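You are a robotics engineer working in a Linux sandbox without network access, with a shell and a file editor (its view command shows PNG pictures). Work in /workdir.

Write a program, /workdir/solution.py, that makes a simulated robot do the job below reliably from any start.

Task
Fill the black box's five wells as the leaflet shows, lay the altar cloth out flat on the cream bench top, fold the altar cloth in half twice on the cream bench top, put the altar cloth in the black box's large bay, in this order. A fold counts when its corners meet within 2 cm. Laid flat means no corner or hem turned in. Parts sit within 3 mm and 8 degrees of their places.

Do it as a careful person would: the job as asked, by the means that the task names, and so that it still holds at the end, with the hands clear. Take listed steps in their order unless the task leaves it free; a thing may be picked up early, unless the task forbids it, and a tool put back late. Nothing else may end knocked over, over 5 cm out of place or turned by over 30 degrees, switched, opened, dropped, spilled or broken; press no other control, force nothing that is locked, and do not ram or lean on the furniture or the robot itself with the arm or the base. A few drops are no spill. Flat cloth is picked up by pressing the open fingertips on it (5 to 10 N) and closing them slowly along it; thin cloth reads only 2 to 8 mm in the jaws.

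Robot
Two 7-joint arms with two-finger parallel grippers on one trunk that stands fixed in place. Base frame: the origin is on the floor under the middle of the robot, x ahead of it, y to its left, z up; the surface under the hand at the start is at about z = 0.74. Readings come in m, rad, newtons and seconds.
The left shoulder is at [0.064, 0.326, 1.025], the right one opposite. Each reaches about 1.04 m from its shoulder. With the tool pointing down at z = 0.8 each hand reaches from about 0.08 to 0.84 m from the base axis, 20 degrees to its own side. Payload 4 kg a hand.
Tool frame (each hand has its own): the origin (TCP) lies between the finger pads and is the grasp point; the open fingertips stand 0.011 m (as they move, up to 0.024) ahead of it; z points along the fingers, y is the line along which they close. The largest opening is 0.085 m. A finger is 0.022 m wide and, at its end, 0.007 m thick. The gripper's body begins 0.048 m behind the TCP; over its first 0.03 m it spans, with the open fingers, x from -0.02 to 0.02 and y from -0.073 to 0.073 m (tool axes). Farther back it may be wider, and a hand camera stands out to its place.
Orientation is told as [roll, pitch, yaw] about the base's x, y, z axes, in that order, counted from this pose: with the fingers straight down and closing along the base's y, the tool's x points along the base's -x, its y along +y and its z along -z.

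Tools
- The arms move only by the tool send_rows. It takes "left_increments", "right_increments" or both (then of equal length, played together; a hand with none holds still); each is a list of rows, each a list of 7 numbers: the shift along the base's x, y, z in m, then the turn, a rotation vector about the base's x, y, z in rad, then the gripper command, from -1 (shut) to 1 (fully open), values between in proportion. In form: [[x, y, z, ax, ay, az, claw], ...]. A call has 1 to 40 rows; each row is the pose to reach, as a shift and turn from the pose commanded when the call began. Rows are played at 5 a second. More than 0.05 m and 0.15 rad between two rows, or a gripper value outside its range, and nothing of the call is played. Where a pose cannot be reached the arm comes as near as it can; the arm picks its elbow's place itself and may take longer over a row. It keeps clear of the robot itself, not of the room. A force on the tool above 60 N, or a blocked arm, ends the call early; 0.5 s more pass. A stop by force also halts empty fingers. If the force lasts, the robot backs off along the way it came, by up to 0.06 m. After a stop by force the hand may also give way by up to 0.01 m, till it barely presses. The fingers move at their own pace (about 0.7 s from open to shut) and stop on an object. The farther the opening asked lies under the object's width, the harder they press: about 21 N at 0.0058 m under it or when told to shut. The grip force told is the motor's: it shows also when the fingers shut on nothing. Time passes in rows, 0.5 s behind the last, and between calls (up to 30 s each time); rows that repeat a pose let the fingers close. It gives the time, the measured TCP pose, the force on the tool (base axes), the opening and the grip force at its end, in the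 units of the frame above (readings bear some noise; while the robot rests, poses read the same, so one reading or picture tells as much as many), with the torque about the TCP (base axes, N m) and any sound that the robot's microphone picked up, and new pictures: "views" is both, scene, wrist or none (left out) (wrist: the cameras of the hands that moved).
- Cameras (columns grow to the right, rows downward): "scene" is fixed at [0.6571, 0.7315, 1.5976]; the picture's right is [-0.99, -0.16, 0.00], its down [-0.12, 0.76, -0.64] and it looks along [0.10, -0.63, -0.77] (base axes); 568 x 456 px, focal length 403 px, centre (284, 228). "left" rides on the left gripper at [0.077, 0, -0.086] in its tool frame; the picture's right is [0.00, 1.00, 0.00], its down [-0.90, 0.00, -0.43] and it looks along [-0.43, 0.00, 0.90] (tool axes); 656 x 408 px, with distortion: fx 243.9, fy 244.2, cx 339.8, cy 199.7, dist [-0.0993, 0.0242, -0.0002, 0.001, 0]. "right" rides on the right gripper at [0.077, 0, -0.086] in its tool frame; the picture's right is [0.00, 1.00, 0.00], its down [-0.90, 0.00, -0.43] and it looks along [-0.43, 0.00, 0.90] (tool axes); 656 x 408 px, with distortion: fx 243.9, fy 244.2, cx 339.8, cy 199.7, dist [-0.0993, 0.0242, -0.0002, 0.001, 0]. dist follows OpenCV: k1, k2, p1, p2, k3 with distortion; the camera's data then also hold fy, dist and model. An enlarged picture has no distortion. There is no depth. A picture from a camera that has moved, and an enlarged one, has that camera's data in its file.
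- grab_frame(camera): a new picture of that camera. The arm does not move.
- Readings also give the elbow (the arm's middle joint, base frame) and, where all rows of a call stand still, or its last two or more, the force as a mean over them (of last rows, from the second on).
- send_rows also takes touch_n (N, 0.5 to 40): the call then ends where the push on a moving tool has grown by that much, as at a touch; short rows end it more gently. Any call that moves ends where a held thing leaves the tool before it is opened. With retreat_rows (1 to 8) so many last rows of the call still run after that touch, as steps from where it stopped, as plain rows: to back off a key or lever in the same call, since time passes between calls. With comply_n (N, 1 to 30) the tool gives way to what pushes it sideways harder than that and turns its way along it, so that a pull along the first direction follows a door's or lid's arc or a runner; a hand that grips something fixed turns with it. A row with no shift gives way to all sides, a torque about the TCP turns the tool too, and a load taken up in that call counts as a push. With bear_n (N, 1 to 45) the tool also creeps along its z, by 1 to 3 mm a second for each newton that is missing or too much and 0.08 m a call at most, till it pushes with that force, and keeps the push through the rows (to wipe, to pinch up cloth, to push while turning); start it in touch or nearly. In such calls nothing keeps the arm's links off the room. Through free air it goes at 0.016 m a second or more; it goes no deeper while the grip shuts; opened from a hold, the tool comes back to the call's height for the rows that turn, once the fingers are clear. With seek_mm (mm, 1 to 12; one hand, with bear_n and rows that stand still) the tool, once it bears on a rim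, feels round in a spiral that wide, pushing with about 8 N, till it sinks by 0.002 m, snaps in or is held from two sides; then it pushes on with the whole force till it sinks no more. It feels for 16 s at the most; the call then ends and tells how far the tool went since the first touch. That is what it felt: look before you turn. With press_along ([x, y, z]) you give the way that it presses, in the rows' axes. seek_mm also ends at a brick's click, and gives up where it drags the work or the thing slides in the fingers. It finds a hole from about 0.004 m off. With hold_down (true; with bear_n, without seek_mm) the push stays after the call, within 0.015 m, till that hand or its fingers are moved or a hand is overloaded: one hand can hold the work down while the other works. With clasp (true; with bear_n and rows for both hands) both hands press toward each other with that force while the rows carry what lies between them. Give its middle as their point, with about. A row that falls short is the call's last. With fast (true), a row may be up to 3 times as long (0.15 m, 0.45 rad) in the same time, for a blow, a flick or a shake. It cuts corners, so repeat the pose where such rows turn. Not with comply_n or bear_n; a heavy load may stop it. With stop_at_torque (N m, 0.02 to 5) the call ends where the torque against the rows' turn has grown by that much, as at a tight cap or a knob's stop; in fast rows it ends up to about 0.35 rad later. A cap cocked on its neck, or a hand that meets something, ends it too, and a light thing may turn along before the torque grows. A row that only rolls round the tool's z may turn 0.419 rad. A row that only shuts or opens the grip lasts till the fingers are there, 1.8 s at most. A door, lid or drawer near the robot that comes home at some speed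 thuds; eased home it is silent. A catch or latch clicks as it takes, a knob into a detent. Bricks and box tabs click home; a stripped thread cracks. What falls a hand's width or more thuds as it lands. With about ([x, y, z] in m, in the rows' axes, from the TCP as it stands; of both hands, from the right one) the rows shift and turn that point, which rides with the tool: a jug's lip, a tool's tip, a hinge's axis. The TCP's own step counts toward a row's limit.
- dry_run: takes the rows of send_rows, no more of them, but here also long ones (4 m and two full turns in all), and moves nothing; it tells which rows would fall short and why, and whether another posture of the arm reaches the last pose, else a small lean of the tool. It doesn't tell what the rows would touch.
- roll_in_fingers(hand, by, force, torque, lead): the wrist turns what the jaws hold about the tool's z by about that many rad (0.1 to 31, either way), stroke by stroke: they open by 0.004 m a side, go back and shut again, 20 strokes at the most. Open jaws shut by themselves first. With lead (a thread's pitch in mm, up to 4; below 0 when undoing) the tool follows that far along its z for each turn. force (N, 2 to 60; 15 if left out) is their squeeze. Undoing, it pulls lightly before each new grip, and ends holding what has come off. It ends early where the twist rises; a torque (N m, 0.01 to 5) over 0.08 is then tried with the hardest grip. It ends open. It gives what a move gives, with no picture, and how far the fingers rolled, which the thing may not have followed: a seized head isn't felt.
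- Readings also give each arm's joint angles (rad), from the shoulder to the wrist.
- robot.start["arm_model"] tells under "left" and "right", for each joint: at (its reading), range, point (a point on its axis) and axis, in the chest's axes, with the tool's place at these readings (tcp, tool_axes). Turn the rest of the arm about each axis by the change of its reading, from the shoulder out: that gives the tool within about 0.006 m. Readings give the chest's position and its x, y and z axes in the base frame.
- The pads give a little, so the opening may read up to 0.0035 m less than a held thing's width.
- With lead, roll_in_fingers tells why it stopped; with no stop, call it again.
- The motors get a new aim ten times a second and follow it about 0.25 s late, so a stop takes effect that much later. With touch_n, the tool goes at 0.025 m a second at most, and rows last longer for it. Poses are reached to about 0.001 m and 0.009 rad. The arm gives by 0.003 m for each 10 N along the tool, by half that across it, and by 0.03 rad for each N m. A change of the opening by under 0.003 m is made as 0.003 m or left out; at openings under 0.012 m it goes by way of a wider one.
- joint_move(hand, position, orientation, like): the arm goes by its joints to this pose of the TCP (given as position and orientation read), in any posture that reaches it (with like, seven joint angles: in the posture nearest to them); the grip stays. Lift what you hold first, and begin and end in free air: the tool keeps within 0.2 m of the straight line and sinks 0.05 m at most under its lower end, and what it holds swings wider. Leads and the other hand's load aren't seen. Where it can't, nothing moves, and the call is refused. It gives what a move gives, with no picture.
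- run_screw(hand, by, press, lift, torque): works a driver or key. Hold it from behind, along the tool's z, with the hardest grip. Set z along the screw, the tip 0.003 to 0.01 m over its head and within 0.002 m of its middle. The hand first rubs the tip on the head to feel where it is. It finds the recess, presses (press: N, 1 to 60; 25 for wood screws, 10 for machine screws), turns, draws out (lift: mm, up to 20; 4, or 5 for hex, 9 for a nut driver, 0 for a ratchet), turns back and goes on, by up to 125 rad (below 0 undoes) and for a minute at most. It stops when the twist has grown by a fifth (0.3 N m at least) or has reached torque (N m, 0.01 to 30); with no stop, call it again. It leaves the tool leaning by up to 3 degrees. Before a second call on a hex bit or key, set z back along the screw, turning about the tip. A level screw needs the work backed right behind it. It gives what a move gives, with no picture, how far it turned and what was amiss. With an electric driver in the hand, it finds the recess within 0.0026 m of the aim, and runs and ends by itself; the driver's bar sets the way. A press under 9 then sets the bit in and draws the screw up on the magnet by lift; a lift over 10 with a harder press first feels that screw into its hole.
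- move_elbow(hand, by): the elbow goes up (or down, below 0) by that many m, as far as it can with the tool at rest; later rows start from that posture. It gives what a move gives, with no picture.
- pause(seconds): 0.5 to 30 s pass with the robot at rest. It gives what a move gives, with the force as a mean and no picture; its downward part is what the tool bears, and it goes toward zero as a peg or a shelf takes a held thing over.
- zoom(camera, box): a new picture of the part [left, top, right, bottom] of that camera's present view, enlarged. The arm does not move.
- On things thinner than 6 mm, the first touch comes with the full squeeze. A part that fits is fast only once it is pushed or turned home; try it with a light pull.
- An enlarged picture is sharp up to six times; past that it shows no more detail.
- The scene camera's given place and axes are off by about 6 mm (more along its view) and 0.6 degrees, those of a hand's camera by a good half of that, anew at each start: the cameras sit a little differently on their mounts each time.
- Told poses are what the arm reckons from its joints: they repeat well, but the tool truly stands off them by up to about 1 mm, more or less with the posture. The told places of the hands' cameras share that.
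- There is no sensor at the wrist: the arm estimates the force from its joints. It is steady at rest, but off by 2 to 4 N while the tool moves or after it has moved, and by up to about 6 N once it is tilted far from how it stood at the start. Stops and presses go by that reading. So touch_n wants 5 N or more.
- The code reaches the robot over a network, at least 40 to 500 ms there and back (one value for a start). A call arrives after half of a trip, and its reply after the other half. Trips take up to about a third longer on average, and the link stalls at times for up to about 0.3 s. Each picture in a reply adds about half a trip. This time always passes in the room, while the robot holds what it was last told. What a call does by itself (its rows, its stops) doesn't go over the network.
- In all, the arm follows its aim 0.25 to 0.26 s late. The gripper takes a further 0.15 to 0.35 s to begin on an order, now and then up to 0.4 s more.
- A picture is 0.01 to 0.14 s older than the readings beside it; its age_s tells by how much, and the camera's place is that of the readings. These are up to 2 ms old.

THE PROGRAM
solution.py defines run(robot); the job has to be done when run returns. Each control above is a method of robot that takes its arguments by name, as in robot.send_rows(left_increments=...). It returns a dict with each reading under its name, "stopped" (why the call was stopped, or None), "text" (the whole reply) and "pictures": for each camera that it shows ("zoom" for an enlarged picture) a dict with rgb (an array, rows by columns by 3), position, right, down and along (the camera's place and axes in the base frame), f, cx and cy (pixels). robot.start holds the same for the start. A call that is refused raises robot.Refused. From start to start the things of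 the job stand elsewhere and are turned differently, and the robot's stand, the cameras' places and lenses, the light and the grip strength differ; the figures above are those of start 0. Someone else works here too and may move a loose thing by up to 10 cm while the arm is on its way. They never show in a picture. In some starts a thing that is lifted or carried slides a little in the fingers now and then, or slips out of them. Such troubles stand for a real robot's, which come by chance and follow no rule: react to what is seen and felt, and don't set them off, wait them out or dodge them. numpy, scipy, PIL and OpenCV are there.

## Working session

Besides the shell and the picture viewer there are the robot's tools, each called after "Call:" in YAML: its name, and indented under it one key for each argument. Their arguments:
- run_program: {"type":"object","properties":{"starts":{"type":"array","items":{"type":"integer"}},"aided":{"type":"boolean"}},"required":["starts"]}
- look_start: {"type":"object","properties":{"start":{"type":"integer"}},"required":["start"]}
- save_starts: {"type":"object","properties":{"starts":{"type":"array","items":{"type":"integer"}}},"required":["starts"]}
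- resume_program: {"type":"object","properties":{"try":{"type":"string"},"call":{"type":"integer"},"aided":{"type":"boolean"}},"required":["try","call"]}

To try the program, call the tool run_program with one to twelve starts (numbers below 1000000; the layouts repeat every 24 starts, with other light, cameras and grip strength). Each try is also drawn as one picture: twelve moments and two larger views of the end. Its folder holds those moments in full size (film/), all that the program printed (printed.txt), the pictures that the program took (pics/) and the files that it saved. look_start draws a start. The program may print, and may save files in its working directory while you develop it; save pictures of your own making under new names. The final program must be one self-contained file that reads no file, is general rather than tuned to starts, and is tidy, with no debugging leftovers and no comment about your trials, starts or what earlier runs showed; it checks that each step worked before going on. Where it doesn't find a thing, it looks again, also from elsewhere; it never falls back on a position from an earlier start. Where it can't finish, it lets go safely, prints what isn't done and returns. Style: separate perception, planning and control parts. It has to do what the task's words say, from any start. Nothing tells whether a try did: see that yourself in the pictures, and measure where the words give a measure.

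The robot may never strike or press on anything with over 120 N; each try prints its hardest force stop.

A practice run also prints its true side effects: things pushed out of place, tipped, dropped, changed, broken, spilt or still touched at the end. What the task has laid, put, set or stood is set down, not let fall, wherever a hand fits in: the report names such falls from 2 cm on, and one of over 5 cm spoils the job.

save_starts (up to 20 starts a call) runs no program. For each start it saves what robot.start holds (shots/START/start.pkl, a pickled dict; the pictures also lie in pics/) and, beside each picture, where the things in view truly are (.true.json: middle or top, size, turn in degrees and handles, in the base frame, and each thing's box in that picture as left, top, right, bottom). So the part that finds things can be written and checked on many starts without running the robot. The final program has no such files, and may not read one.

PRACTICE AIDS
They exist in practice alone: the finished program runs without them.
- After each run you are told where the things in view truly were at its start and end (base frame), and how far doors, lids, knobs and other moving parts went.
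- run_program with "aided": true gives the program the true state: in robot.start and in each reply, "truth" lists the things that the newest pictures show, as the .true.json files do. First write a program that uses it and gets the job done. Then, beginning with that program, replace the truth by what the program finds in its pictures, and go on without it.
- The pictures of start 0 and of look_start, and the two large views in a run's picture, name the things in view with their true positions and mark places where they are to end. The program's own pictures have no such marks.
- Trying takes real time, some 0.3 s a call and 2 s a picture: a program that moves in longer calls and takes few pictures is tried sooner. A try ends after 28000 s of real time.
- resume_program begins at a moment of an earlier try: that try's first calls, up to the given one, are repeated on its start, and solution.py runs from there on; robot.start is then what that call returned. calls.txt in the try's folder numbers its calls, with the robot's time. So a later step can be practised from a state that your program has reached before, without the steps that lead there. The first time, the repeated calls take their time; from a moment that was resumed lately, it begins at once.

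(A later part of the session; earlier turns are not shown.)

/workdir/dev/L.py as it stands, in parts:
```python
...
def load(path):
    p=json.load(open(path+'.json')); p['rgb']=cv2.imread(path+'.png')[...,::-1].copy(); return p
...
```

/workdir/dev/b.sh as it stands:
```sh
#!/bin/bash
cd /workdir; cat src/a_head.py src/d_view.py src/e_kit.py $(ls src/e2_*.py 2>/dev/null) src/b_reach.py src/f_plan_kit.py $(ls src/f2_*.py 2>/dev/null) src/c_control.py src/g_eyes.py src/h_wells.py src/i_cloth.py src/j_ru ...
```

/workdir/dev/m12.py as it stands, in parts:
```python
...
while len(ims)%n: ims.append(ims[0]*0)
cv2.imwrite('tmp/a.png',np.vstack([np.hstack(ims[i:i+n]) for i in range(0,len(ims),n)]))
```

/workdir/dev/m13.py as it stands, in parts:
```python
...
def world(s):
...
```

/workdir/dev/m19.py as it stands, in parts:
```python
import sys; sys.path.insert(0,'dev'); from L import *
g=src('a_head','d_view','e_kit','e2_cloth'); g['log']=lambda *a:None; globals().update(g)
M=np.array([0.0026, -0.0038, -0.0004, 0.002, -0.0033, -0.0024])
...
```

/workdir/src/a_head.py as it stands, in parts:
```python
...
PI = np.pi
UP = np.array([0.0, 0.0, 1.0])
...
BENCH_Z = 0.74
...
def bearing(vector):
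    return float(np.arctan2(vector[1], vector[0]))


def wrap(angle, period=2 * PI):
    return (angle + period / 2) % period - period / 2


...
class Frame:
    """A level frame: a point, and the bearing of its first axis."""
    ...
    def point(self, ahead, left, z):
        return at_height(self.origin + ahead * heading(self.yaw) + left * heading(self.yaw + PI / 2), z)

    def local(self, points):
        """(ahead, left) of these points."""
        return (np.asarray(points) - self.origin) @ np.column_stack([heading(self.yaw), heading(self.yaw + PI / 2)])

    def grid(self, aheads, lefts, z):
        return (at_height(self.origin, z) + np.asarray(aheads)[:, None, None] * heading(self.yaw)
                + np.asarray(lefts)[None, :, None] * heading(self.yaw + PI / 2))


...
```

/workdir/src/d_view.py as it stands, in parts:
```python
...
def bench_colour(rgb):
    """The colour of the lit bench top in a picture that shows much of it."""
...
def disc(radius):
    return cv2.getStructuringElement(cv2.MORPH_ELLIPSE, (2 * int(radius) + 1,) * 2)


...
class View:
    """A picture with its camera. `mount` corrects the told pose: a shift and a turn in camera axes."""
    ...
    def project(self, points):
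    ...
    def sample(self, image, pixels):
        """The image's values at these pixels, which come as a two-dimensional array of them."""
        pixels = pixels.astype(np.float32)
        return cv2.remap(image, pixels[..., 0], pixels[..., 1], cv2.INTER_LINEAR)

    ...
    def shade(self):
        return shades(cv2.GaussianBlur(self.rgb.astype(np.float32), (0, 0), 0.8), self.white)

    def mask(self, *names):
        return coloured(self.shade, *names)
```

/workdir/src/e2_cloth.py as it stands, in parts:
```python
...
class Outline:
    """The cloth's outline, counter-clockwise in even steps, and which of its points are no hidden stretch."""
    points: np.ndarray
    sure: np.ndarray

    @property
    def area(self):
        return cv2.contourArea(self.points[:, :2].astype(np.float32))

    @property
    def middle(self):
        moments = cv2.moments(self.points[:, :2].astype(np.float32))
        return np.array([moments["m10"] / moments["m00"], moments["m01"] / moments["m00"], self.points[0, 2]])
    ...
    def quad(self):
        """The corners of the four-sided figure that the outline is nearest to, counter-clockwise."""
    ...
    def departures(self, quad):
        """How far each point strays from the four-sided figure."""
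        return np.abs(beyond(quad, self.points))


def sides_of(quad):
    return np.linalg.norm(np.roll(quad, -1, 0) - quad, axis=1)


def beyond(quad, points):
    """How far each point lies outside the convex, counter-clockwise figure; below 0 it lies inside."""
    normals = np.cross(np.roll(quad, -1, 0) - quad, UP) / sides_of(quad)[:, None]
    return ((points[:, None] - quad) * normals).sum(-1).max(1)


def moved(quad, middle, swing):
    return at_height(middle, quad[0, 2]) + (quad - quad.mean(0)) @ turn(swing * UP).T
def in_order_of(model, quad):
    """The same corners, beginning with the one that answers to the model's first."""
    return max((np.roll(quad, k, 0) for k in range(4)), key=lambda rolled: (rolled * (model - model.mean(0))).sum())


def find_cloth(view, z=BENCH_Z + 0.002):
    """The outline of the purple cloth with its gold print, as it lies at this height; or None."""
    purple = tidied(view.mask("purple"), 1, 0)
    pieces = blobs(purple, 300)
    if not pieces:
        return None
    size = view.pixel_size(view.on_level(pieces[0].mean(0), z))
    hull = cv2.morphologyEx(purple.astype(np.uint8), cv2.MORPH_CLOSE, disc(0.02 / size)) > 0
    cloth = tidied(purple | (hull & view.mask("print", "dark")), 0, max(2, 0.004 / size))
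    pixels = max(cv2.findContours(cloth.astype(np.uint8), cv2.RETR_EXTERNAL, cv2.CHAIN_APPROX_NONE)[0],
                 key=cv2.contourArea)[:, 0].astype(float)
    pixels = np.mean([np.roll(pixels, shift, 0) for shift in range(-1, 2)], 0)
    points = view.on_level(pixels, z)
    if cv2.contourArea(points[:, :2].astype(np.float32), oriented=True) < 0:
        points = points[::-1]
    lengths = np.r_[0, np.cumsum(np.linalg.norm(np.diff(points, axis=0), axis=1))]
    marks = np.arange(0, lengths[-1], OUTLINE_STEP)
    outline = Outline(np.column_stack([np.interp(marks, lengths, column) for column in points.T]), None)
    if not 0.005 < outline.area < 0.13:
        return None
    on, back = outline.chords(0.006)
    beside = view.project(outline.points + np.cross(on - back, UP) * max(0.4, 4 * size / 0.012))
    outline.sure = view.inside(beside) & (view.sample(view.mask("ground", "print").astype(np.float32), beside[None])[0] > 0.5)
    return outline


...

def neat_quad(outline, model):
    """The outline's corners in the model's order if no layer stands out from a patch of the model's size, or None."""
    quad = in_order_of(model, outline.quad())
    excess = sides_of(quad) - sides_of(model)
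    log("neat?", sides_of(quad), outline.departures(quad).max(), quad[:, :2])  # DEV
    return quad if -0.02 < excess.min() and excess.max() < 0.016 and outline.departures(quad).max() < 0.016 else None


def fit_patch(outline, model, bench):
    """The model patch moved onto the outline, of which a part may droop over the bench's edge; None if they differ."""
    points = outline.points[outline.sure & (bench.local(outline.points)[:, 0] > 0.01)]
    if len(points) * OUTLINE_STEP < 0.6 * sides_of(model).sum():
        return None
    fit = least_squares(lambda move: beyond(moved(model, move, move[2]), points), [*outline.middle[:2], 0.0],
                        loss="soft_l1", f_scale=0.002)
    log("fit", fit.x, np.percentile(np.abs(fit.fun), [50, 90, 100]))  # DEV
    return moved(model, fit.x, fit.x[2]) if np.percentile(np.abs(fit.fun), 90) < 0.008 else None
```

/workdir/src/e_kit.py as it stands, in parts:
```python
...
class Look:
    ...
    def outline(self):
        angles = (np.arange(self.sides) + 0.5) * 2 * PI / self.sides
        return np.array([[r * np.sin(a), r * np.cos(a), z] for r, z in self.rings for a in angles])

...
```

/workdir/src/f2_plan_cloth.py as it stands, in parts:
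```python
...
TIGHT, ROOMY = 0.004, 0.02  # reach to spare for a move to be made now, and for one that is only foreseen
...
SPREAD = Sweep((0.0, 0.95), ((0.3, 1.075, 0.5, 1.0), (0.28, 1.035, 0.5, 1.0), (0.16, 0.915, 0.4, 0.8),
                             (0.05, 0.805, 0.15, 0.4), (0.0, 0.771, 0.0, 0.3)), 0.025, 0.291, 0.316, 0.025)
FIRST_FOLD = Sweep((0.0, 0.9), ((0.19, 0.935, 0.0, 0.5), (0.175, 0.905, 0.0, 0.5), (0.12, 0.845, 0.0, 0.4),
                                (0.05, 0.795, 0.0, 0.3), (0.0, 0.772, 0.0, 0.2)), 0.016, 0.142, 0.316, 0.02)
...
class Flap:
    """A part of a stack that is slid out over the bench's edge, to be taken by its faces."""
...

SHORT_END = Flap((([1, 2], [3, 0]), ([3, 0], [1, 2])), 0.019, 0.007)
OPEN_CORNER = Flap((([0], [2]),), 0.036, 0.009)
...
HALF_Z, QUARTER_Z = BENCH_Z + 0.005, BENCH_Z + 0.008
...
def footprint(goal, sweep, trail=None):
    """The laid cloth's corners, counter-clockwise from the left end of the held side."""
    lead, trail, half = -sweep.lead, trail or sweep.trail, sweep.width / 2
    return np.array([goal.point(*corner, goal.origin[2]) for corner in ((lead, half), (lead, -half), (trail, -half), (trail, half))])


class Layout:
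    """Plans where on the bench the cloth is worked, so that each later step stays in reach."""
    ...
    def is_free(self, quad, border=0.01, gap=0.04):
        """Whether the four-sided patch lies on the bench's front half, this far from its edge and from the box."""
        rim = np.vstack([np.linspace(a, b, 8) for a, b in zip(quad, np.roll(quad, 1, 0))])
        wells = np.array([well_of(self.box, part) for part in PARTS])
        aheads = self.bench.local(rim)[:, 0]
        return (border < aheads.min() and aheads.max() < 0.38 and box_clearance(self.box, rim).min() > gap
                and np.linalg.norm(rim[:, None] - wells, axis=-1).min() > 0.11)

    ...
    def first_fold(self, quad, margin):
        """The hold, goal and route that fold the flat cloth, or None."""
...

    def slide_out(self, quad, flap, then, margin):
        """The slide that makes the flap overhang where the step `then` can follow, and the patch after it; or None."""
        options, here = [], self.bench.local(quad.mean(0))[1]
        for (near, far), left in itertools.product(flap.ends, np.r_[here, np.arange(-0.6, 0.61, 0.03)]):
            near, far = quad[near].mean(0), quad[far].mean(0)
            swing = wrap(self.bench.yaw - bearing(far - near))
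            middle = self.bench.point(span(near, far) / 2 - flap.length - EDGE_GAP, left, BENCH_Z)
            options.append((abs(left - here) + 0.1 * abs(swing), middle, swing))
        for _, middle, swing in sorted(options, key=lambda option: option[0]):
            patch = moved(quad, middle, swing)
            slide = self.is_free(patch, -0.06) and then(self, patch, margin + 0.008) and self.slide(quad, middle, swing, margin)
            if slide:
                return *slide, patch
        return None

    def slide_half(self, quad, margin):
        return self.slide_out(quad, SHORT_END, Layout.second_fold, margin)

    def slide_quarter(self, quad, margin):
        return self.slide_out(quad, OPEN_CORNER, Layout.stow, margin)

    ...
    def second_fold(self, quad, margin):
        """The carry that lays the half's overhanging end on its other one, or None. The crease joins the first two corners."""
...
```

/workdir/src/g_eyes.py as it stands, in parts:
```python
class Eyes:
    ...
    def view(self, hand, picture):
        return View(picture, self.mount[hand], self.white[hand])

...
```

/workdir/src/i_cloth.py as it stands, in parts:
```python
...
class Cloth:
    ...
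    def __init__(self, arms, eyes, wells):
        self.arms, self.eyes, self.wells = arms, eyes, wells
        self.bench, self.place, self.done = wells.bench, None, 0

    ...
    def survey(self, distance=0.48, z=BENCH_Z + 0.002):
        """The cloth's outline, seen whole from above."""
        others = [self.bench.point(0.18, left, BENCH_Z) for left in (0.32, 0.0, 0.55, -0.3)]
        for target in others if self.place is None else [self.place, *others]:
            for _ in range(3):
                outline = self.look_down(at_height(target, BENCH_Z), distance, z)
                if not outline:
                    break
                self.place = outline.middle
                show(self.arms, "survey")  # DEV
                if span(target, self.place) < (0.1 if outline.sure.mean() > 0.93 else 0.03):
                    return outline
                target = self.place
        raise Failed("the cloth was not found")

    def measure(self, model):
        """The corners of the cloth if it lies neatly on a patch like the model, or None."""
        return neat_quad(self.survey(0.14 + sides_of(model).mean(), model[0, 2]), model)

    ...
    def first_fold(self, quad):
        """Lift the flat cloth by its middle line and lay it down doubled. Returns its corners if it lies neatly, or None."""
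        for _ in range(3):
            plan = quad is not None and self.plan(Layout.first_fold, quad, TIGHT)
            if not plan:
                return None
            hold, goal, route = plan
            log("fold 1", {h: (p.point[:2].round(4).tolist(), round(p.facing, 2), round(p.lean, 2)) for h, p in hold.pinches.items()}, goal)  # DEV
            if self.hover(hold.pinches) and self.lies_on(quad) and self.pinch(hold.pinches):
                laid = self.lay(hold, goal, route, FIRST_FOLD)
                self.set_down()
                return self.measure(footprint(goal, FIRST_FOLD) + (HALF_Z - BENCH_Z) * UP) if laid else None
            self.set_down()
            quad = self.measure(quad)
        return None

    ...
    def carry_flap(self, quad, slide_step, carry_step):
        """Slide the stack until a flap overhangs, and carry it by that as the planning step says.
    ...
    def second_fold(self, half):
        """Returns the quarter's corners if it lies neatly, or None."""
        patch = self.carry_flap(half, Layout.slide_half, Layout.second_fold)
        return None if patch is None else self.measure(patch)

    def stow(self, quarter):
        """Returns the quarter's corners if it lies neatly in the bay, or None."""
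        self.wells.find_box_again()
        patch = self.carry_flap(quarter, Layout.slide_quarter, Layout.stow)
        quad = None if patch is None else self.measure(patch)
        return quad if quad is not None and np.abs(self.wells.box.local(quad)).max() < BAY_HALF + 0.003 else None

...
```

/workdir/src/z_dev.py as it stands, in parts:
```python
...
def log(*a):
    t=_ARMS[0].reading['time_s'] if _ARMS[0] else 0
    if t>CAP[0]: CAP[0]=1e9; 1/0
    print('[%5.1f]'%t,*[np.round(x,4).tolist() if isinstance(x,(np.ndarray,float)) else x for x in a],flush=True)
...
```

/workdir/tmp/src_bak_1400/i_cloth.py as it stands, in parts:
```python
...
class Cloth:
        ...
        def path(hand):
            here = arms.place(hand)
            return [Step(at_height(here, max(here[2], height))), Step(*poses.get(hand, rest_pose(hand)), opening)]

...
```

```bash
cd /workdir; cat > dev/m20.py <<'E'
import sys; sys.path.insert(0,'dev'); from L import *
g=src('a_head','d_view','e_kit','e2_cloth'); g['log']=lambda *a:None; globals().update(g)
import glob
rows=[]
for f in sys.argv[1:]:
    f=glob.glob('runs/'+f.replace('/','_*/pics/')+'_zoom.png')[0][:-4]
    p=load(f); v=View(p,np.zeros(6),bench_colour(p['rgb'])); o=find_cloth(v,0.746)
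    if not o: continue
    q=o.quad(); print(f,sides_of(q).round(3))
    mid=q.mean(0); fr=Frame(mid,wrap(bearing(q[1]-q[0]),PI/2))
    pts=fr.grid(np.arange(0.1,-0.1,-0.0005),np.arange(0.18,-0.18,-0.0005),0.746)
    px=v.project(pts); rgb=v.sample(v.rgb.astype(np.float32),px)
    b=np.log(rgb[...,2]+rgb[...,0]*0.0+4); pur=v.sample(v.mask('purple').astype(np.float32),px)>0.99
    m=np.median(b[pur]); im=np.clip((b-m)*400+150,0,255).astype(np.uint8); im=cv2.cvtColor(im,cv2.COLOR_GRAY2BGR); im[~pur]=(0,120,160)
    cv2.putText(im,f[5:8]+f[-9:],(3,14),0,0.5,(255,255,255),1); rows.append(im)
while len(rows)%2: rows.append(rows[0]*0)
cv2.imwrite('tmp/a.png',np.vstack([np.hstack(rows[i:i+2]) for i in range(0,len(rows),2)]))
E
python3 dev/m20.py 049/164 072/171 073/258 072/195 073/278 063/193 065/186 057/189
```

```text
runs/049_start3/pics/164_zoom [0.158 0.316 0.153 0.314]
runs/072_start3/pics/171_zoom [0.307 0.157 0.315 0.159]
runs/073_start8/pics/258_zoom [0.155 0.321 0.157 0.313]
runs/072_start3/pics/195_zoom [0.161 0.157 0.158 0.158]
runs/073_start8/pics/278_zoom [0.164 0.167 0.159 0.157]
runs/063_start3/pics/193_zoom [0.16  0.165 0.154 0.156]
runs/065_start3/pics/186_zoom [0.157 0.15  0.155 0.158]
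runs/057_start3/pics/189_zoom [0.151 0.145 0.181 0.094]
```

View /workdir/tmp/a.png

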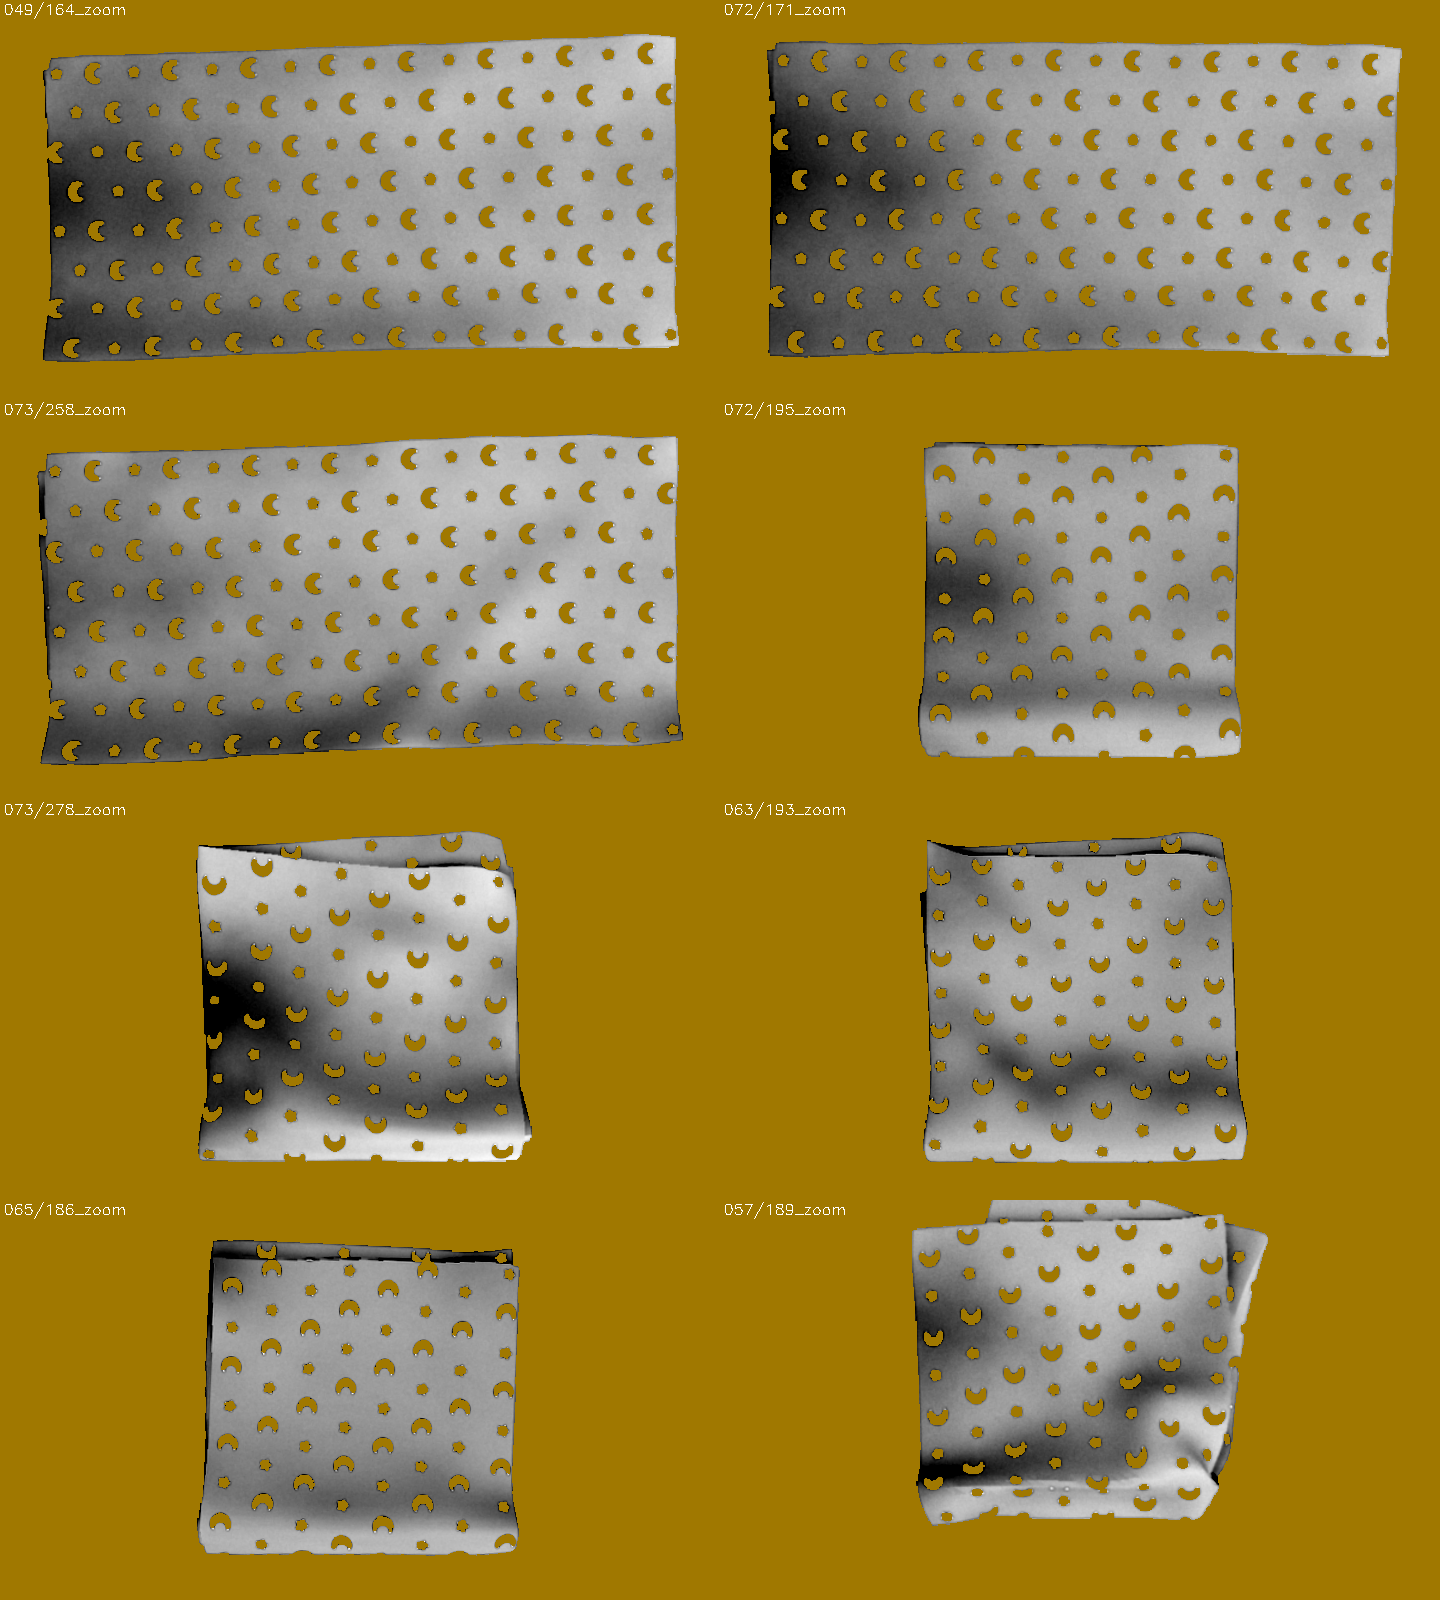

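```bash
cd /workdir; python3 - <<'E'
import re
p='src/e2_cloth.py'; s=open(p).read()
s=s.replace('''    """The cloth's outline, counter-clockwise in even steps, and which of its points are no hidden stretch."""
    points: np.ndarray
    sure: np.ndarray
''','''    """The cloth's outline in a picture, counter-clockwise in even steps, and which of its points are no hidden stretch."""
    view: View
    points: np.ndarray
    sure: np.ndarray
''')
s=s.replace("outline = Outline(np.column_stack(","outline = Outline(view, np.column_stack(")
s=s.replace('''        return np.abs(beyond(quad, self.points))
''','''        return np.abs(beyond(quad, self.points))

    def ledge(self, corner, other):
        """Where a lower layer stands out, it lies in the shade of the upper one. The plainest such step in shade
        near the corner, along the side toward the other: how far in it lies, and its depth."""
        side, insets = Frame(corner, bearing(other - corner)), np.arange(-0.003, 0.034, 0.0005)
        inward = np.sign(side.local(self.middle)[1])
        pixels = self.view.project(side.grid(np.arange(0.004, 0.05, 0.001), inward * insets, corner[2]))
        plain = self.view.sample(cv2.erode(self.view.mask("purple").astype(np.float32), disc(1)), pixels) > 0.99
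        light = np.log(self.view.sample(self.view.shade[2], pixels) + 0.01)
        steps = (light[:, 6:] - light[:, :-6]) * (plain[:, 6:] & plain[:, :-6])
        plainest = np.argsort(steps.max(1))[len(steps) // 2:]
        return float(np.median(insets[3 + steps.argmax(1)[plainest]])), float(np.median(steps.max(1)[plainest]))
''')
open(p,'w').write(s)
E
cat > dev/m21.py <<'E'
import sys; sys.path.insert(0,'dev'); from L import *
g=src('a_head','d_view','e_kit','e2_cloth'); g['log']=lambda *a:None; globals().update(g)
import glob
for f in sys.argv[1:]:
    f=glob.glob('runs/'+f.replace('/','_*/pics/')+'_zoom.png')[0][:-4]
    p=load(f); v=View(p,np.zeros(6),bench_colour(p['rgb'])); o=find_cloth(v,0.746)
    if not o: continue
    q=o.quad(); print(f,sides_of(q).round(3))
    for k in range(4): print('   ',q[k,:2].round(3),' '.join('%4.1f %.2f |'%(1000*a,b) for a,b in (o.ledge(q[k],q[(k+d)%4]) for d in (1,-1))))
E
python3 dev/m21.py 049/164 072/171 073/258 072/195 073/278 063/193 065/186 072/222 073/301
```

```text
runs/049_start3/pics/164_zoom [0.158 0.316 0.153 0.314]
    [ 0.555 -0.022]  2.0 0.05 | 12.5 0.04 |
    [ 0.713 -0.026]  2.5 0.07 | 10.0 0.06 |
    [0.708 0.29 ]  3.5 0.08 |  8.5 0.05 |
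    [0.555 0.292] 26.5 0.05 | 15.0 0.06 |
runs/072_start3/pics/171_zoom [0.307 0.157 0.315 0.159]
    [0.548 0.158] 13.5 0.04 |  8.5 0.05 |
    [ 0.557 -0.149] 16.5 0.05 | 12.5 0.04 |
    [ 0.714 -0.152]  2.0 0.06 |  1.5 0.06 |
    [0.707 0.163]  2.5 0.17 |  2.5 0.05 |
runs/073_start8/pics/258_zoom [0.155 0.321 0.157 0.313]
    [ 0.504 -0.093]  6.5 0.06 | 13.5 0.06 |
    [ 0.659 -0.099]  2.5 0.05 |  2.5 0.06 |
    [0.663 0.221]  2.5 0.25 | 12.5 0.05 |
    [0.506 0.22 ] 28.5 0.05 |  3.0 0.07 |
runs/072_start3/pics/195_zoom [0.161 0.157 0.158 0.158]
    [0.668 0.086]  2.5 0.06 |  2.5 0.21 |
    [ 0.672 -0.075]  4.5 0.05 |  3.0 0.04 |
    [ 0.828 -0.072]  3.0 0.06 |  3.0 0.10 |
    [0.826 0.085]  4.0 0.07 |  2.0 0.21 |
runs/073_start8/pics/278_zoom [0.164 0.167 0.159 0.157]
    [0.622 0.142]  2.5 0.06 |  4.5 0.12 |
    [ 0.622 -0.021]  2.5 0.20 |  8.0 0.03 |
    [ 0.788 -0.012] 17.5 0.47 |  3.0 0.20 |
    [0.779 0.146]  3.0 0.19 |  3.5 0.41 |
runs/063_start3/pics/193_zoom [0.16  0.165 0.154 0.156]
    [0.685 0.206]  2.5 0.07 |  3.5 0.11 |
    [0.684 0.047]  1.5 0.10 |  2.0 0.05 |
    [0.849 0.056] 10.0 0.60 |  5.5 0.09 |
    [0.84 0.21]  3.0 0.39 |  5.5 0.44 |
runs/065_start3/pics/186_zoom [0.157 0.15  0.155 0.158]
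    [0.673 0.199]  2.0 0.07 |  2.0 0.25 |
    [0.679 0.042]  9.5 0.06 | 26.0 0.07 |
    [0.829 0.044]  5.5 0.78 |  2.5 0.07 |
    [0.831 0.199]  2.5 0.46 |  9.5 0.25 |
runs/072_start3/pics/222_zoom [0.162 0.166 0.162 0.166]
    [ 0.683 -0.424]  6.5 0.33 |  9.0 0.12 |
    [ 0.844 -0.439]  2.5 0.42 |  4.5 0.42 |
    [ 0.86  -0.274]  3.0 0.42 |  4.0 0.38 |
    [ 0.698 -0.258]  9.0 0.23 |  4.0 0.30 |
runs/073_start8/pics/301_zoom [0.17  0.172 0.17  0.172]
    [ 0.638 -0.35 ] 24.0 0.26 |  4.5 0.33 |
    [ 0.797 -0.409]  7.0 0.30 | 16.0 0.25 |
    [ 0.857 -0.249]  8.5 0.35 |  4.5 0.36 |
    [ 0.698 -0.189]  5.5 0.38 |  3.0 0.65 |
```

```bash
cd /workdir; python3 - <<'E'
p='src/e2_cloth.py'; s=open(p).read()
old=s[s.index('def neat_quad'):s.index('def fit_patch')]
new='''def neat_quad(outline, model, open_corners):
    """The outline's corners in the model's order if it has the model's size and its layers meet at these corners; or None."""
    quad = in_order_of(model, outline.quad())
    excess = sides_of(quad) - sides_of(model)
    gaps = [np.hypot(*(inset * (depth > 0.12) for inset, depth in (outline.ledge(quad[k], quad[k - by]) for by in (1, 3))))
            for k in open_corners]
    log("neat?", sides_of(quad), outline.departures(quad).max(), "gaps", np.array(gaps), quad[:, :2])  # DEV
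    neat = -0.02 < excess.min() and excess.max() < 0.016 and outline.departures(quad).max() < 0.016 and max(gaps) < 0.017
    return quad if neat else None


'''
s=s.replace(old,new).replace("and max(gaps) < 0.017","and max(gaps, default=0) < 0.017")
open(p,'w').write(s)

p='src/f2_plan_cloth.py'; s=open(p).read()
s=s.replace('''    def slide_out(self, quad, flap, then, margin):
        """The slide that makes the flap overhang where the step `then` can follow, and the patch after it; or None."""
        options, here = [], self.bench.local(quad.mean(0))[1]
        for (near, far), left in itertools.product(flap.ends, np.r_[here, np.arange(-0.6, 0.61, 0.03)]):
''','''    def slide_out(self, quad, flap, then, margin, best=0):
        """The slide that makes the flap overhang, if possible its end `best`, where the step `then` can follow;
        and the patch after it. Or None."""
        options, here = [], self.bench.local(quad.mean(0))[1]
        for (end, (near, far)), left in itertools.product(enumerate(flap.ends), np.r_[here, np.arange(-0.6, 0.61, 0.03)]):
''')
s=s.replace("options.append((abs(left - here) + 0.1 * abs(swing), middle, swing))","options.append((abs(left - here) + 2 * (end != best), middle, swing))")
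s=s.replace('''    def slide_half(self, quad, margin):
        return self.slide_out(quad, SHORT_END, Layout.second_fold, margin)''','''    def slide_half(self, quad, margin, best=0):
        return self.slide_out(quad, SHORT_END, Layout.second_fold, margin, best)''')
s=s.replace("SHORT_END = Flap((([1, 2], [3, 0]), ([3, 0], [1, 2])), 0.019, 0.007)","SHORT_END = Flap((([3, 0], [2, 1]), ([2, 1], [3, 0])), 0.019, 0.007)")
open(p,'w').write(s)

p='src/i_cloth.py'; s=open(p).read()
s=s.replace("self.bench, self.place, self.done = wells.bench, None, 0","self.bench, self.place, self.outline, self.done = wells.bench, None, None, 0")
s=s.replace("                self.place = outline.middle\n","                self.outline, self.place = outline, outline.middle\n")
s=s.replace('''    def measure(self, model):
        """The corners of the cloth if it lies neatly on a patch like the model, or None."""
        return neat_quad(self.survey(0.14 + sides_of(model).mean(), model[0, 2]), model)''','''    def measure(self, model, open_corners=()):
        """The corners of the cloth if it lies neatly on a patch like the model, or None."""
        return neat_quad(self.survey(0.14 + sides_of(model).mean(), model[0, 2]), model, open_corners)''')
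s=s.replace("(HALF_Z - BENCH_Z) * UP) if laid else None","(HALF_Z - BENCH_Z) * UP, (2, 3)) if laid else None")
s=s.replace('''        """Returns the quarter's corners if it lies neatly, or None."""
        patch = self.carry_flap(half, Layout.slide_half, Layout.second_fold)
        return None if patch is None else self.measure(patch)''','''        """Returns the quarter's corners if it lies neatly, or None. The lower layer takes the longer way round
        the new crease, so the end is taken at which it stands out."""
        best = np.argmax([self.outline.ledge(*half[near])[1] for near, _ in SHORT_END.ends])
        log("ledges", [self.outline.ledge(*half[near]) for near, _ in SHORT_END.ends])  # DEV
        patch = self.carry_flap(half, functools.partial(Layout.slide_half, best=best), Layout.second_fold)
        return None if patch is None else self.measure(patch, [0])''')
s=s.replace("        quad = None if patch is None else self.measure(patch)\n","        quad = None if patch is None else self.measure(patch, [0])\n")
open(p,'w').write(s)
E
cat dev/m16.py; cat dev/m15.py | head -20
```

```text
import sys; sys.path.insert(0,'dev'); from m13 import *
for s in map(int,sys.argv[2:]):
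    bench,box,c=world(s); L=Layout(bench,box,'right',bool(int(sys.argv[1]))); print('== start',s,'front %.2f'%np.linalg.norm(bench.origin),'box',bench.local(box.origin).round(2))
    ok=[]; t=time.process_time()
    for left in np.arange(-0.15,0.46,0.015):
        sq=footprint(Frame(bench.point(0.025+SPREAD.lead,left,0.74),bench.yaw),SPREAD)
        if not L.is_free(sq): continue
        p=L.first_fold(sq,ROOMY)
        if p: ok.append(round(left,3)); last=p
    print('  ok',ok[:1],ok[-1:],'%.1f s'%(time.process_time()-t))
    if not ok: continue
    p=last; print('     fold1',fmt(bench,p)); t=time.process_time()
    def sl(p): return p and (p[0],bench.local(p[2].mean(0)).round(3).tolist(),[(bench.local(a).round(2).tolist(),round(float(np.arccos(-x[2,2])),2)) for a,x in (p[1][0],p[1][1],p[1][-1])])
    def ca(c): return c and (c.hand,[round(float(np.arccos(-x[2,2])),2) for a,x in c.lift+c.lay],'spare %.3f'%min(spare_reach(c.hand,*q) for q in c.grip))
    p=L.slide_half(footprint(p[1],FIRST_FOLD),TIGHT); print('     slide',sl(p))
    if not p: continue
    c=L.second_fold(p[2],TIGHT); print('     fold2',ca(c))
    p=L.slide_quarter(c.patch,TIGHT); print('     slide',sl(p))
    if not p: continue
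    c=L.stow(p[2],TIGHT); print('     stow',ca(c),'%.1f s'%(time.process_time()-t))
import sys; sys.path.insert(0,'dev'); from m13 import *
for s in range(24):
    try: bench,box,c=world(s)
    except Exception as e: print(s,e); continue
    print(s,'yaw %.0f front %.2f'%(np.degrees(bench.yaw),np.linalg.norm(bench.origin)),'box',bench.local(box.origin).round(2),'%.0f'%np.degrees(wrap(box.yaw-bench.yaw)),'cloth',bench.local(c).round(2).tolist())
```

```bash
cd /workdir; cat dev/m13.py | head -30; cat > dev/m22.py <<'E'
import sys; sys.path.insert(0,'dev'); from m13 import *
for s in map(int,sys.argv[2:]):
    bench,box,c=world(s); L=Layout(bench,box,'right',bool(int(sys.argv[1]))); out=[]
    for left in np.arange(-0.15,0.46,0.06):
        sq=footprint(Frame(bench.point(0.025+SPREAD.lead,left,0.74),bench.yaw),SPREAD)
        if not L.is_free(sq): continue
        p=L.first_fold(sq,ROOMY)
        if not p: continue
        half=footprint(p[1],FIRST_FOLD); r=''
        for best in (0,1):
            q=L.slide_half(half,TIGHT,best); ok=q and bench.local(q[2][SHORT_END.ends[best][0]].mean(0))[0]<0
            c=ok and L.second_fold(q[2],TIGHT); q=c and L.slide_quarter(c.patch,TIGHT); r+=(c.hand[0] if q else 'x') if ok else '-'
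        out.append('%.2f:%s'%(left,r))
    print(s,' '.join(out))
E
nproc; for s in "3 8" "14 22" "6 7" "0 1"; do python3 dev/m22.py 1 $s & done; wait
```

```text
import sys,time; sys.path.insert(0,'dev'); from L import *
g=src('a_head','d_view','e_kit','e2_cloth','b_reach','f_plan_kit','f2_plan_cloth'); globals().update(g)
def world(s):
    T={}
    for f in glob.glob(f'shots/{s}/pics/*.true.json'):
        j=json.load(open(f))
        for t in (j if isinstance(j,list) else j['things']): T[t['name']]=t
    b=T['cream bench top']; yaw=wrap(np.radians(b['yaw']),PI); top=np.array(b.get('top',b.get('centre')))
    bench=Frame(heading(yaw)*(top@heading(yaw)-0.36),yaw)
    bx=T['altar kit box']; by=np.radians(bx['yaw']); box=Frame(at_height(np.array(bx['centre'])-0.026*heading(by),0.745),by)
    return bench,box,np.array(T['altar cloth']['own_corners'])
def fmt(bench,plan):
    hold,goal,route=plan
    return '%s turn %.0f goal %s way %.0f'%({h[0]:(bench.local(p.point).round(2).tolist(),round(np.degrees(wrap(p.facing-bench.yaw))),round(p.lean,2)) for h,p in hold.pinches.items()},np.degrees(wrap(goal.yaw-hold.line.yaw)),bench.local(goal.origin).round(2).tolist(),np.degrees(wrap(goal.yaw-bench.yaw)))
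if __name__=='__main__':
  for s in map(int,sys.argv[1:]):
    bench,box,c=world(s); L=Layout(bench,box,'right'); print('== start',s)
    C=[Corner(c[0],bench.yaw-1.0,1),Corner(c[1],bench.yaw+0.6,1),Corner(c[2]+0.15*heading(bench.yaw-1.9),bench.yaw+1.1,1)]
    for i in (0,1):
        t=time.process_time(); r=L.spread(C[i],C[i+1]); print('pair',i,bool(r),'%.1f s'%(time.process_time()-t))
        if not r: continue
        hold=L.squared(r[1],r[0],TAUT_SPAN); goal,route=L.lay_flat(hold); print('  spread',fmt(bench,(hold,goal,route)))
        p=L.first_fold(footprint(goal,SPREAD),TIGHT); print('  fold1',fmt(bench,p))
        p=L.second_fold(footprint(p[1],FIRST_FOLD),TIGHT); print('  fold2',fmt(bench,p))
        p=L.stow(footprint(p[1],SECOND_FOLD),TIGHT); print('  stow',fmt(bench,p))
2
14 0.15:ll
22 0.09:ll 0.15:ll
6 0.09:ll 0.15:ll 0.21:ll 0.27:ll
7 -0.03:ll 0.03:ll 0.09:ll 0.15:ll
3 -0.03:ll 0.03:ll 0.09:ll 0.15:ll
8 0.03:ll 0.09:ll 0.15:ll 0.21:ll 0.27:ll
0 0.03:ll 0.09:ll 0.15:ll 0.21:ll 0.27:ll
1 0.09:ll 0.15:ll
```

```bash
cd /workdir; cat > dev/cap.py <<'E'
CAP[0]=470
E
dev/b.sh cap
```

```text
(no output)
```

Call:
run_program:
  starts: [6,14]
  aided: true

```text
start 6: the program ran to its end; ended at 342 s after 171 calls; force stops 0; side effects: none; picture: runs/076_start6/film.png
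truly, at the start (base frame, m): altar kit box middle [0.712, -0.288, 0.757], turned -88.0 degrees; votive candle middle [0.562, -0.375, 0.769], turned -106.0 degrees; moon oil bottle middle [0.551, -0.239, 0.779], turned -92.0 degrees; rose salt jar middle [0.648, -0.486, 0.771], turned -102.0 degrees; jade point middle [0.563, -0.318, 0.776], turned -70.0 degrees; incense tube middle [0.564, -0.457, 0.772], turned -86.0 degrees; altar cloth middle [0.677, 0.299, 0.761], its own corners [[0.578, 0.373, 0.742], [0.596, 0.226, 0.741], [0.648, 0.178, 0.741], [0.799, 0.33, 0.741]], 33% lying open; cream bench top top [0.85, 0.0, 0.74], turned -180.0 degrees; black box's large bay top [0.711, -0.262, 0.744], turned -178.0 degrees
truly, at the end (base frame, m): altar kit box middle [0.709, -0.288, 0.757], turned -89.0 degrees; votive candle middle [0.791, -0.391, 0.781], turned -126.0 degrees; moon oil bottle middle [0.749, -0.393, 0.791], turned -101.0 degrees; rose salt jar middle [0.708, -0.393, 0.783], turned -101.0 degrees; jade point middle [0.668, -0.393, 0.788], turned -59.0 degrees; incense tube middle [0.629, -0.394, 0.784], turned -87.0 degrees; altar cloth middle [0.709, -0.264, 0.748], its own corners [[0.644, -0.335, 0.751], [0.637, -0.343, 0.749], [0.633, -0.341, 0.75], [0.645, -0.339, 0.75]], 26% lying open; cream bench top top [0.85, 0.0, 0.74], turned -180.0 degrees; black box's large bay top [0.709, -0.262, 0.744], turned -179.0 degrees
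 7 5 310 314
[267.9] lifted True 0.0027 [0.14, 0.803, -0.719, 1.4, 0.833, 0.983, 0.49]
[267.9]  open 0.31 top 0.891 (571 109 137) (776 139 6) (780 140 8) (583 125 136) 245 248 20 5 233 235
[270.4] laid True 0.0027 [1.8, 2.1, -0.5] [0.197, 1.187, -0.649, 0.892, 0.834, 1.051, 0.75]
[270.4]  open 0.27 top 0.779 (749 134 39) (776 139 6) (780 140 8) (754 139 28) 43 44 13 5 31 33
[278.5] left open 0.27 top 0.76 (771 140 7) (777 140 4) (780 141 6) (769 142 6) 7 9 3 4 8 11
[282.4] survey open 0.27 top 0.76 (771 140 7) (777 140 4) (780 141 6) (769 142 6) 7 9 3 4 8 11
[282.4] neat? [0.1604, 0.1616, 0.1554, 0.1555] 0.0031 gaps [0.0081] [[0.7792, 0.1406], [0.6188, 0.1428], [0.6231, -0.0187], [0.7785, -0.0149]]
[286.1] carry stow None [[0.2898, 0.1431], [0.1294, 0.1448], [0.1341, -0.0167], [0.2895, -0.0124]]
[300.5] slid left [0.0017, -0.0008, -0.0048] [2.8, 0.0, 6.2]
[302.1] slid open 0.27 top 0.757 (455 56 -3) (454 61 -13) (451 62 -13) (455 53 -5) 11 12 4 3 11 13
[306.1] survey open 0.27 top 0.757 (455 56 -3) (454 61 -13) (451 62 -13) (455 53 -5) 11 12 4 3 11 13
[306.1] fit [0.5574, 0.0625, 0.0367] [0.0012, 0.0026, 0.0042]
[306.1] carry stow right [[-0.0432, 0.0622], [0.0717, -0.0498], [0.1798, 0.0704], [0.0644, 0.1745]]
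[316.5] flap right 0.0051 [1.2, 0.7, 2.6] [1.229, 1.047, 0.014, 1.953, 1.866, 0.96, -1.417]
[316.5]  open 0.27 top 0.768 (456 57 28) (454 62 25) (450 63 28) (456 54 27) 6 8 3 5 8 11
[321.9] lifted True 0.0043 [-0.319, 0.911, -0.929, 0.965, 0.501, 1.136, 2.014]
[321.9]  open 0.1 top 1.011 (749 -224 267) (744 -224 267) (743 -224 271) (751 -228 267) 5 7 4 4 8 10
[321.9] box seen Frame(origin=array([ 0.70683689, -0.26245312,  0.745     ]), yaw=np.float64(-1.554742327470806))
[326.2] laid True 0.0049 [0.9, 1.4, 1.7] [-0.478, 1.005, -0.761, 1.47, 0.639, 0.702, 1.981]
[326.2]  open 0.24 top 0.803 (668 -309 58) (663 -309 58) (662 -308 63) (670 -313 58) 5 8 4 5 8 11
[334.8] left open 0.26 top 0.763 (644 -335 11) (637 -343 9) (633 -341 10) (645 -339 10) 11 13 4 5 9 12
[337.7] survey open 0.26 top 0.763 (644 -335 11) (637 -343 9) (633 -341 10) (645 -339 10) 11 13 4 5 9 12
[337.7] neat? [0.1612, 0.1641, 0.1612, 0.1641] 0.0069 gaps [0.0138] [[0.6304, -0.3451], [0.7915, -0.3384], [0.7846, -0.1744], [0.6235, -0.1811]]
[337.7] check ['rose salt jar', 'votive candle', 'jade point', 'moon oil bottle', 'incense tube']
The job is done.
[342.0] end open 0.26 top 0.763 (644 -335 11) (637 -343 9) (633 -341 10) (645 -339 10) 11 13 4 5 9 12
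[342.0] cpu 8.7597 real 1034.3799

start 14: the program crashed; ended at 476 s after 218 calls; force stops 0; side effects: ak cloth is still touched; picture: runs/076_start14/film.png
truly, at the start (base frame, m): altar kit box middle [0.767, -0.223, 0.757], turned -98.0 degrees; votive candle middle [0.586, -0.327, 0.769], turned -82.0 degrees; moon oil bottle middle [0.587, -0.146, 0.779], turned -82.0 degrees; rose salt jar middle [0.693, -0.415, 0.771], turned -111.0 degrees; jade point middle [0.6, -0.27, 0.776], turned -71.0 degrees; incense tube middle [0.718, -0.508, 0.772], turned -73.0 degrees; altar cloth middle [0.727, 0.349, 0.761], its own corners [[0.628, 0.423, 0.742], [0.646, 0.276, 0.741], [0.698, 0.228, 0.741], [0.849, 0.38, 0.741]], 33% lying open; cream bench top top [0.9, 0.05, 0.74], turned -180.0 degrees; black box's large bay top [0.771, -0.197, 0.744], turned 172.0 degrees
truly, at the end (base frame, m): altar kit box middle [0.769, -0.22, 0.757], turned -98.0 degrees; votive candle middle [0.836, -0.335, 0.781], turned -102.0 degrees; moon oil bottle middle [0.794, -0.329, 0.791], turned -83.0 degrees; rose salt jar middle [0.753, -0.323, 0.783], turned -111.0 degrees; jade point middle [0.713, -0.318, 0.788], turned -68.0 degrees; incense tube middle [0.674, -0.313, 0.784], turned -73.0 degrees; altar cloth middle [0.702, -0.058, 0.976], its own corners [[0.684, -0.117, 0.781], [0.716, -0.1, 0.935], [0.717, -0.041, 1.161], [0.647, 0.005, 0.888]], 12% lying open; cream bench top top [0.9, 0.05, 0.74], turned -180.0 degrees; black box's large bay top [0.773, -0.194, 0.744], turned 172.0 degrees
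.29 dep 0.068 (741 401 m1.0) (674 59 m1.0) (784 163 m0.4)
[396.2] wipe {'left': ([0.717, 0.386], [0.7, 0.484])}
[406.7] wiped open 0.32 top 0.783 (712 496 1) (703 308 2) (664 171 3) (660 306 7) 188 329 197 142 43 135
[411.3] survey open 0.32 top 0.782 (714 503 6) (703 309 2) (664 172 3) (660 307 7) 194 335 203 142 43 135
[411.3] flat? False 0.31 dep 0.065 (715 507 m0.3) (692 146 m0.9) (800 251 m0.6)
[411.3] wipe {'left': ([0.692, 0.174], [0.701, 0.035])}
[421.8] wiped open 0.4 top 0.775 (769 385 4) (713 211 1) (673 32 3) (666 200 2) 183 366 212 183 48 168
[426.4] survey open 0.4 top 0.774 (769 386 4) (713 211 1) (673 29 2) (666 200 2) 184 370 213 186 48 171
[426.4] flat? False 0.38 dep 0.053 (768 388 m0.4) (649 310 m0.5) (702 2 m1.0)
[444.6] stop stopped in row 3 (left hand): the held thing left the tool; the commanded pose is now the measured one []
[444.6] eased [0.0]
[446.8] released open 0.4 top 0.774 (771 382 3) (713 210 1) (677 18 12) (665 199 1) 182 376 211 196 49 182
[450.4] survey open 0.4 top 0.774 (771 382 3) (713 210 1) (677 18 12) (665 199 1) 182 376 211 196 49 182
[450.4] flat? False 0.37 dep 0.053 (771 384 m0.4) (649 310 m0.4) (707 3 m0.9)
[466.8] eased [0.0025]
Traceback (most recent call last):
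  File "solution.py", line 2239, in run
    cloth.fold_and_stow()
    ~~~~~~~~~~~~~~~~~~~^^
  File "solution.py", line 2190, in fold_and_stow
    quad = self.lay_flat()
  File "solution.py", line 2072, in lay_flat
    self.hang_out(outline, attempt)
    ~~~~~~~~~~~~~^^^^^^^^^^^^^^^^^^
  File "solution.py", line 2044, in hang_out
    self.lay(*single, HANG)
    ~~~~~~~~^^^^^^^^^^^^^^^
  File "solution.py", line 1961, in lay
    show(self.arms, "hang"); DEBUG and [self.eyes.look(h) for h in route[0]]  # DEV
    ~~~~^^^^^^^^^^^^^^^^^^^
  File "solution.py", line 2261, in show
    log(tag,'open',t['lies_open'],'top',t['top_z'],' '.join('(%.0f %.0f %.0f)'%tuple(1000*(p-[0,0,0.74])) for p in c),' '.join('%.0f'%(1000*d) for i,j,d in g)); return c
    ~~~^^^^^^^^^^^^^^^^^^^^^^^^^^^^^^^^^^^^^^^^^^^^^^^^^^^^^^^^^^^^^^^^^^^^^^^^^^^^^^^^^^^^^^^^^^^^^^^^^^^^^^^^^^^^^^^^^^^^^^^^^^^^^^^^^^^^^^^^^^^^^^^^^^^^^^^^
  File "solution.py", line 2253, in log
    if t>CAP[0]: CAP[0]=1e9; 1/0
                             ~^~
ZeroDivisionError: division by zero
```

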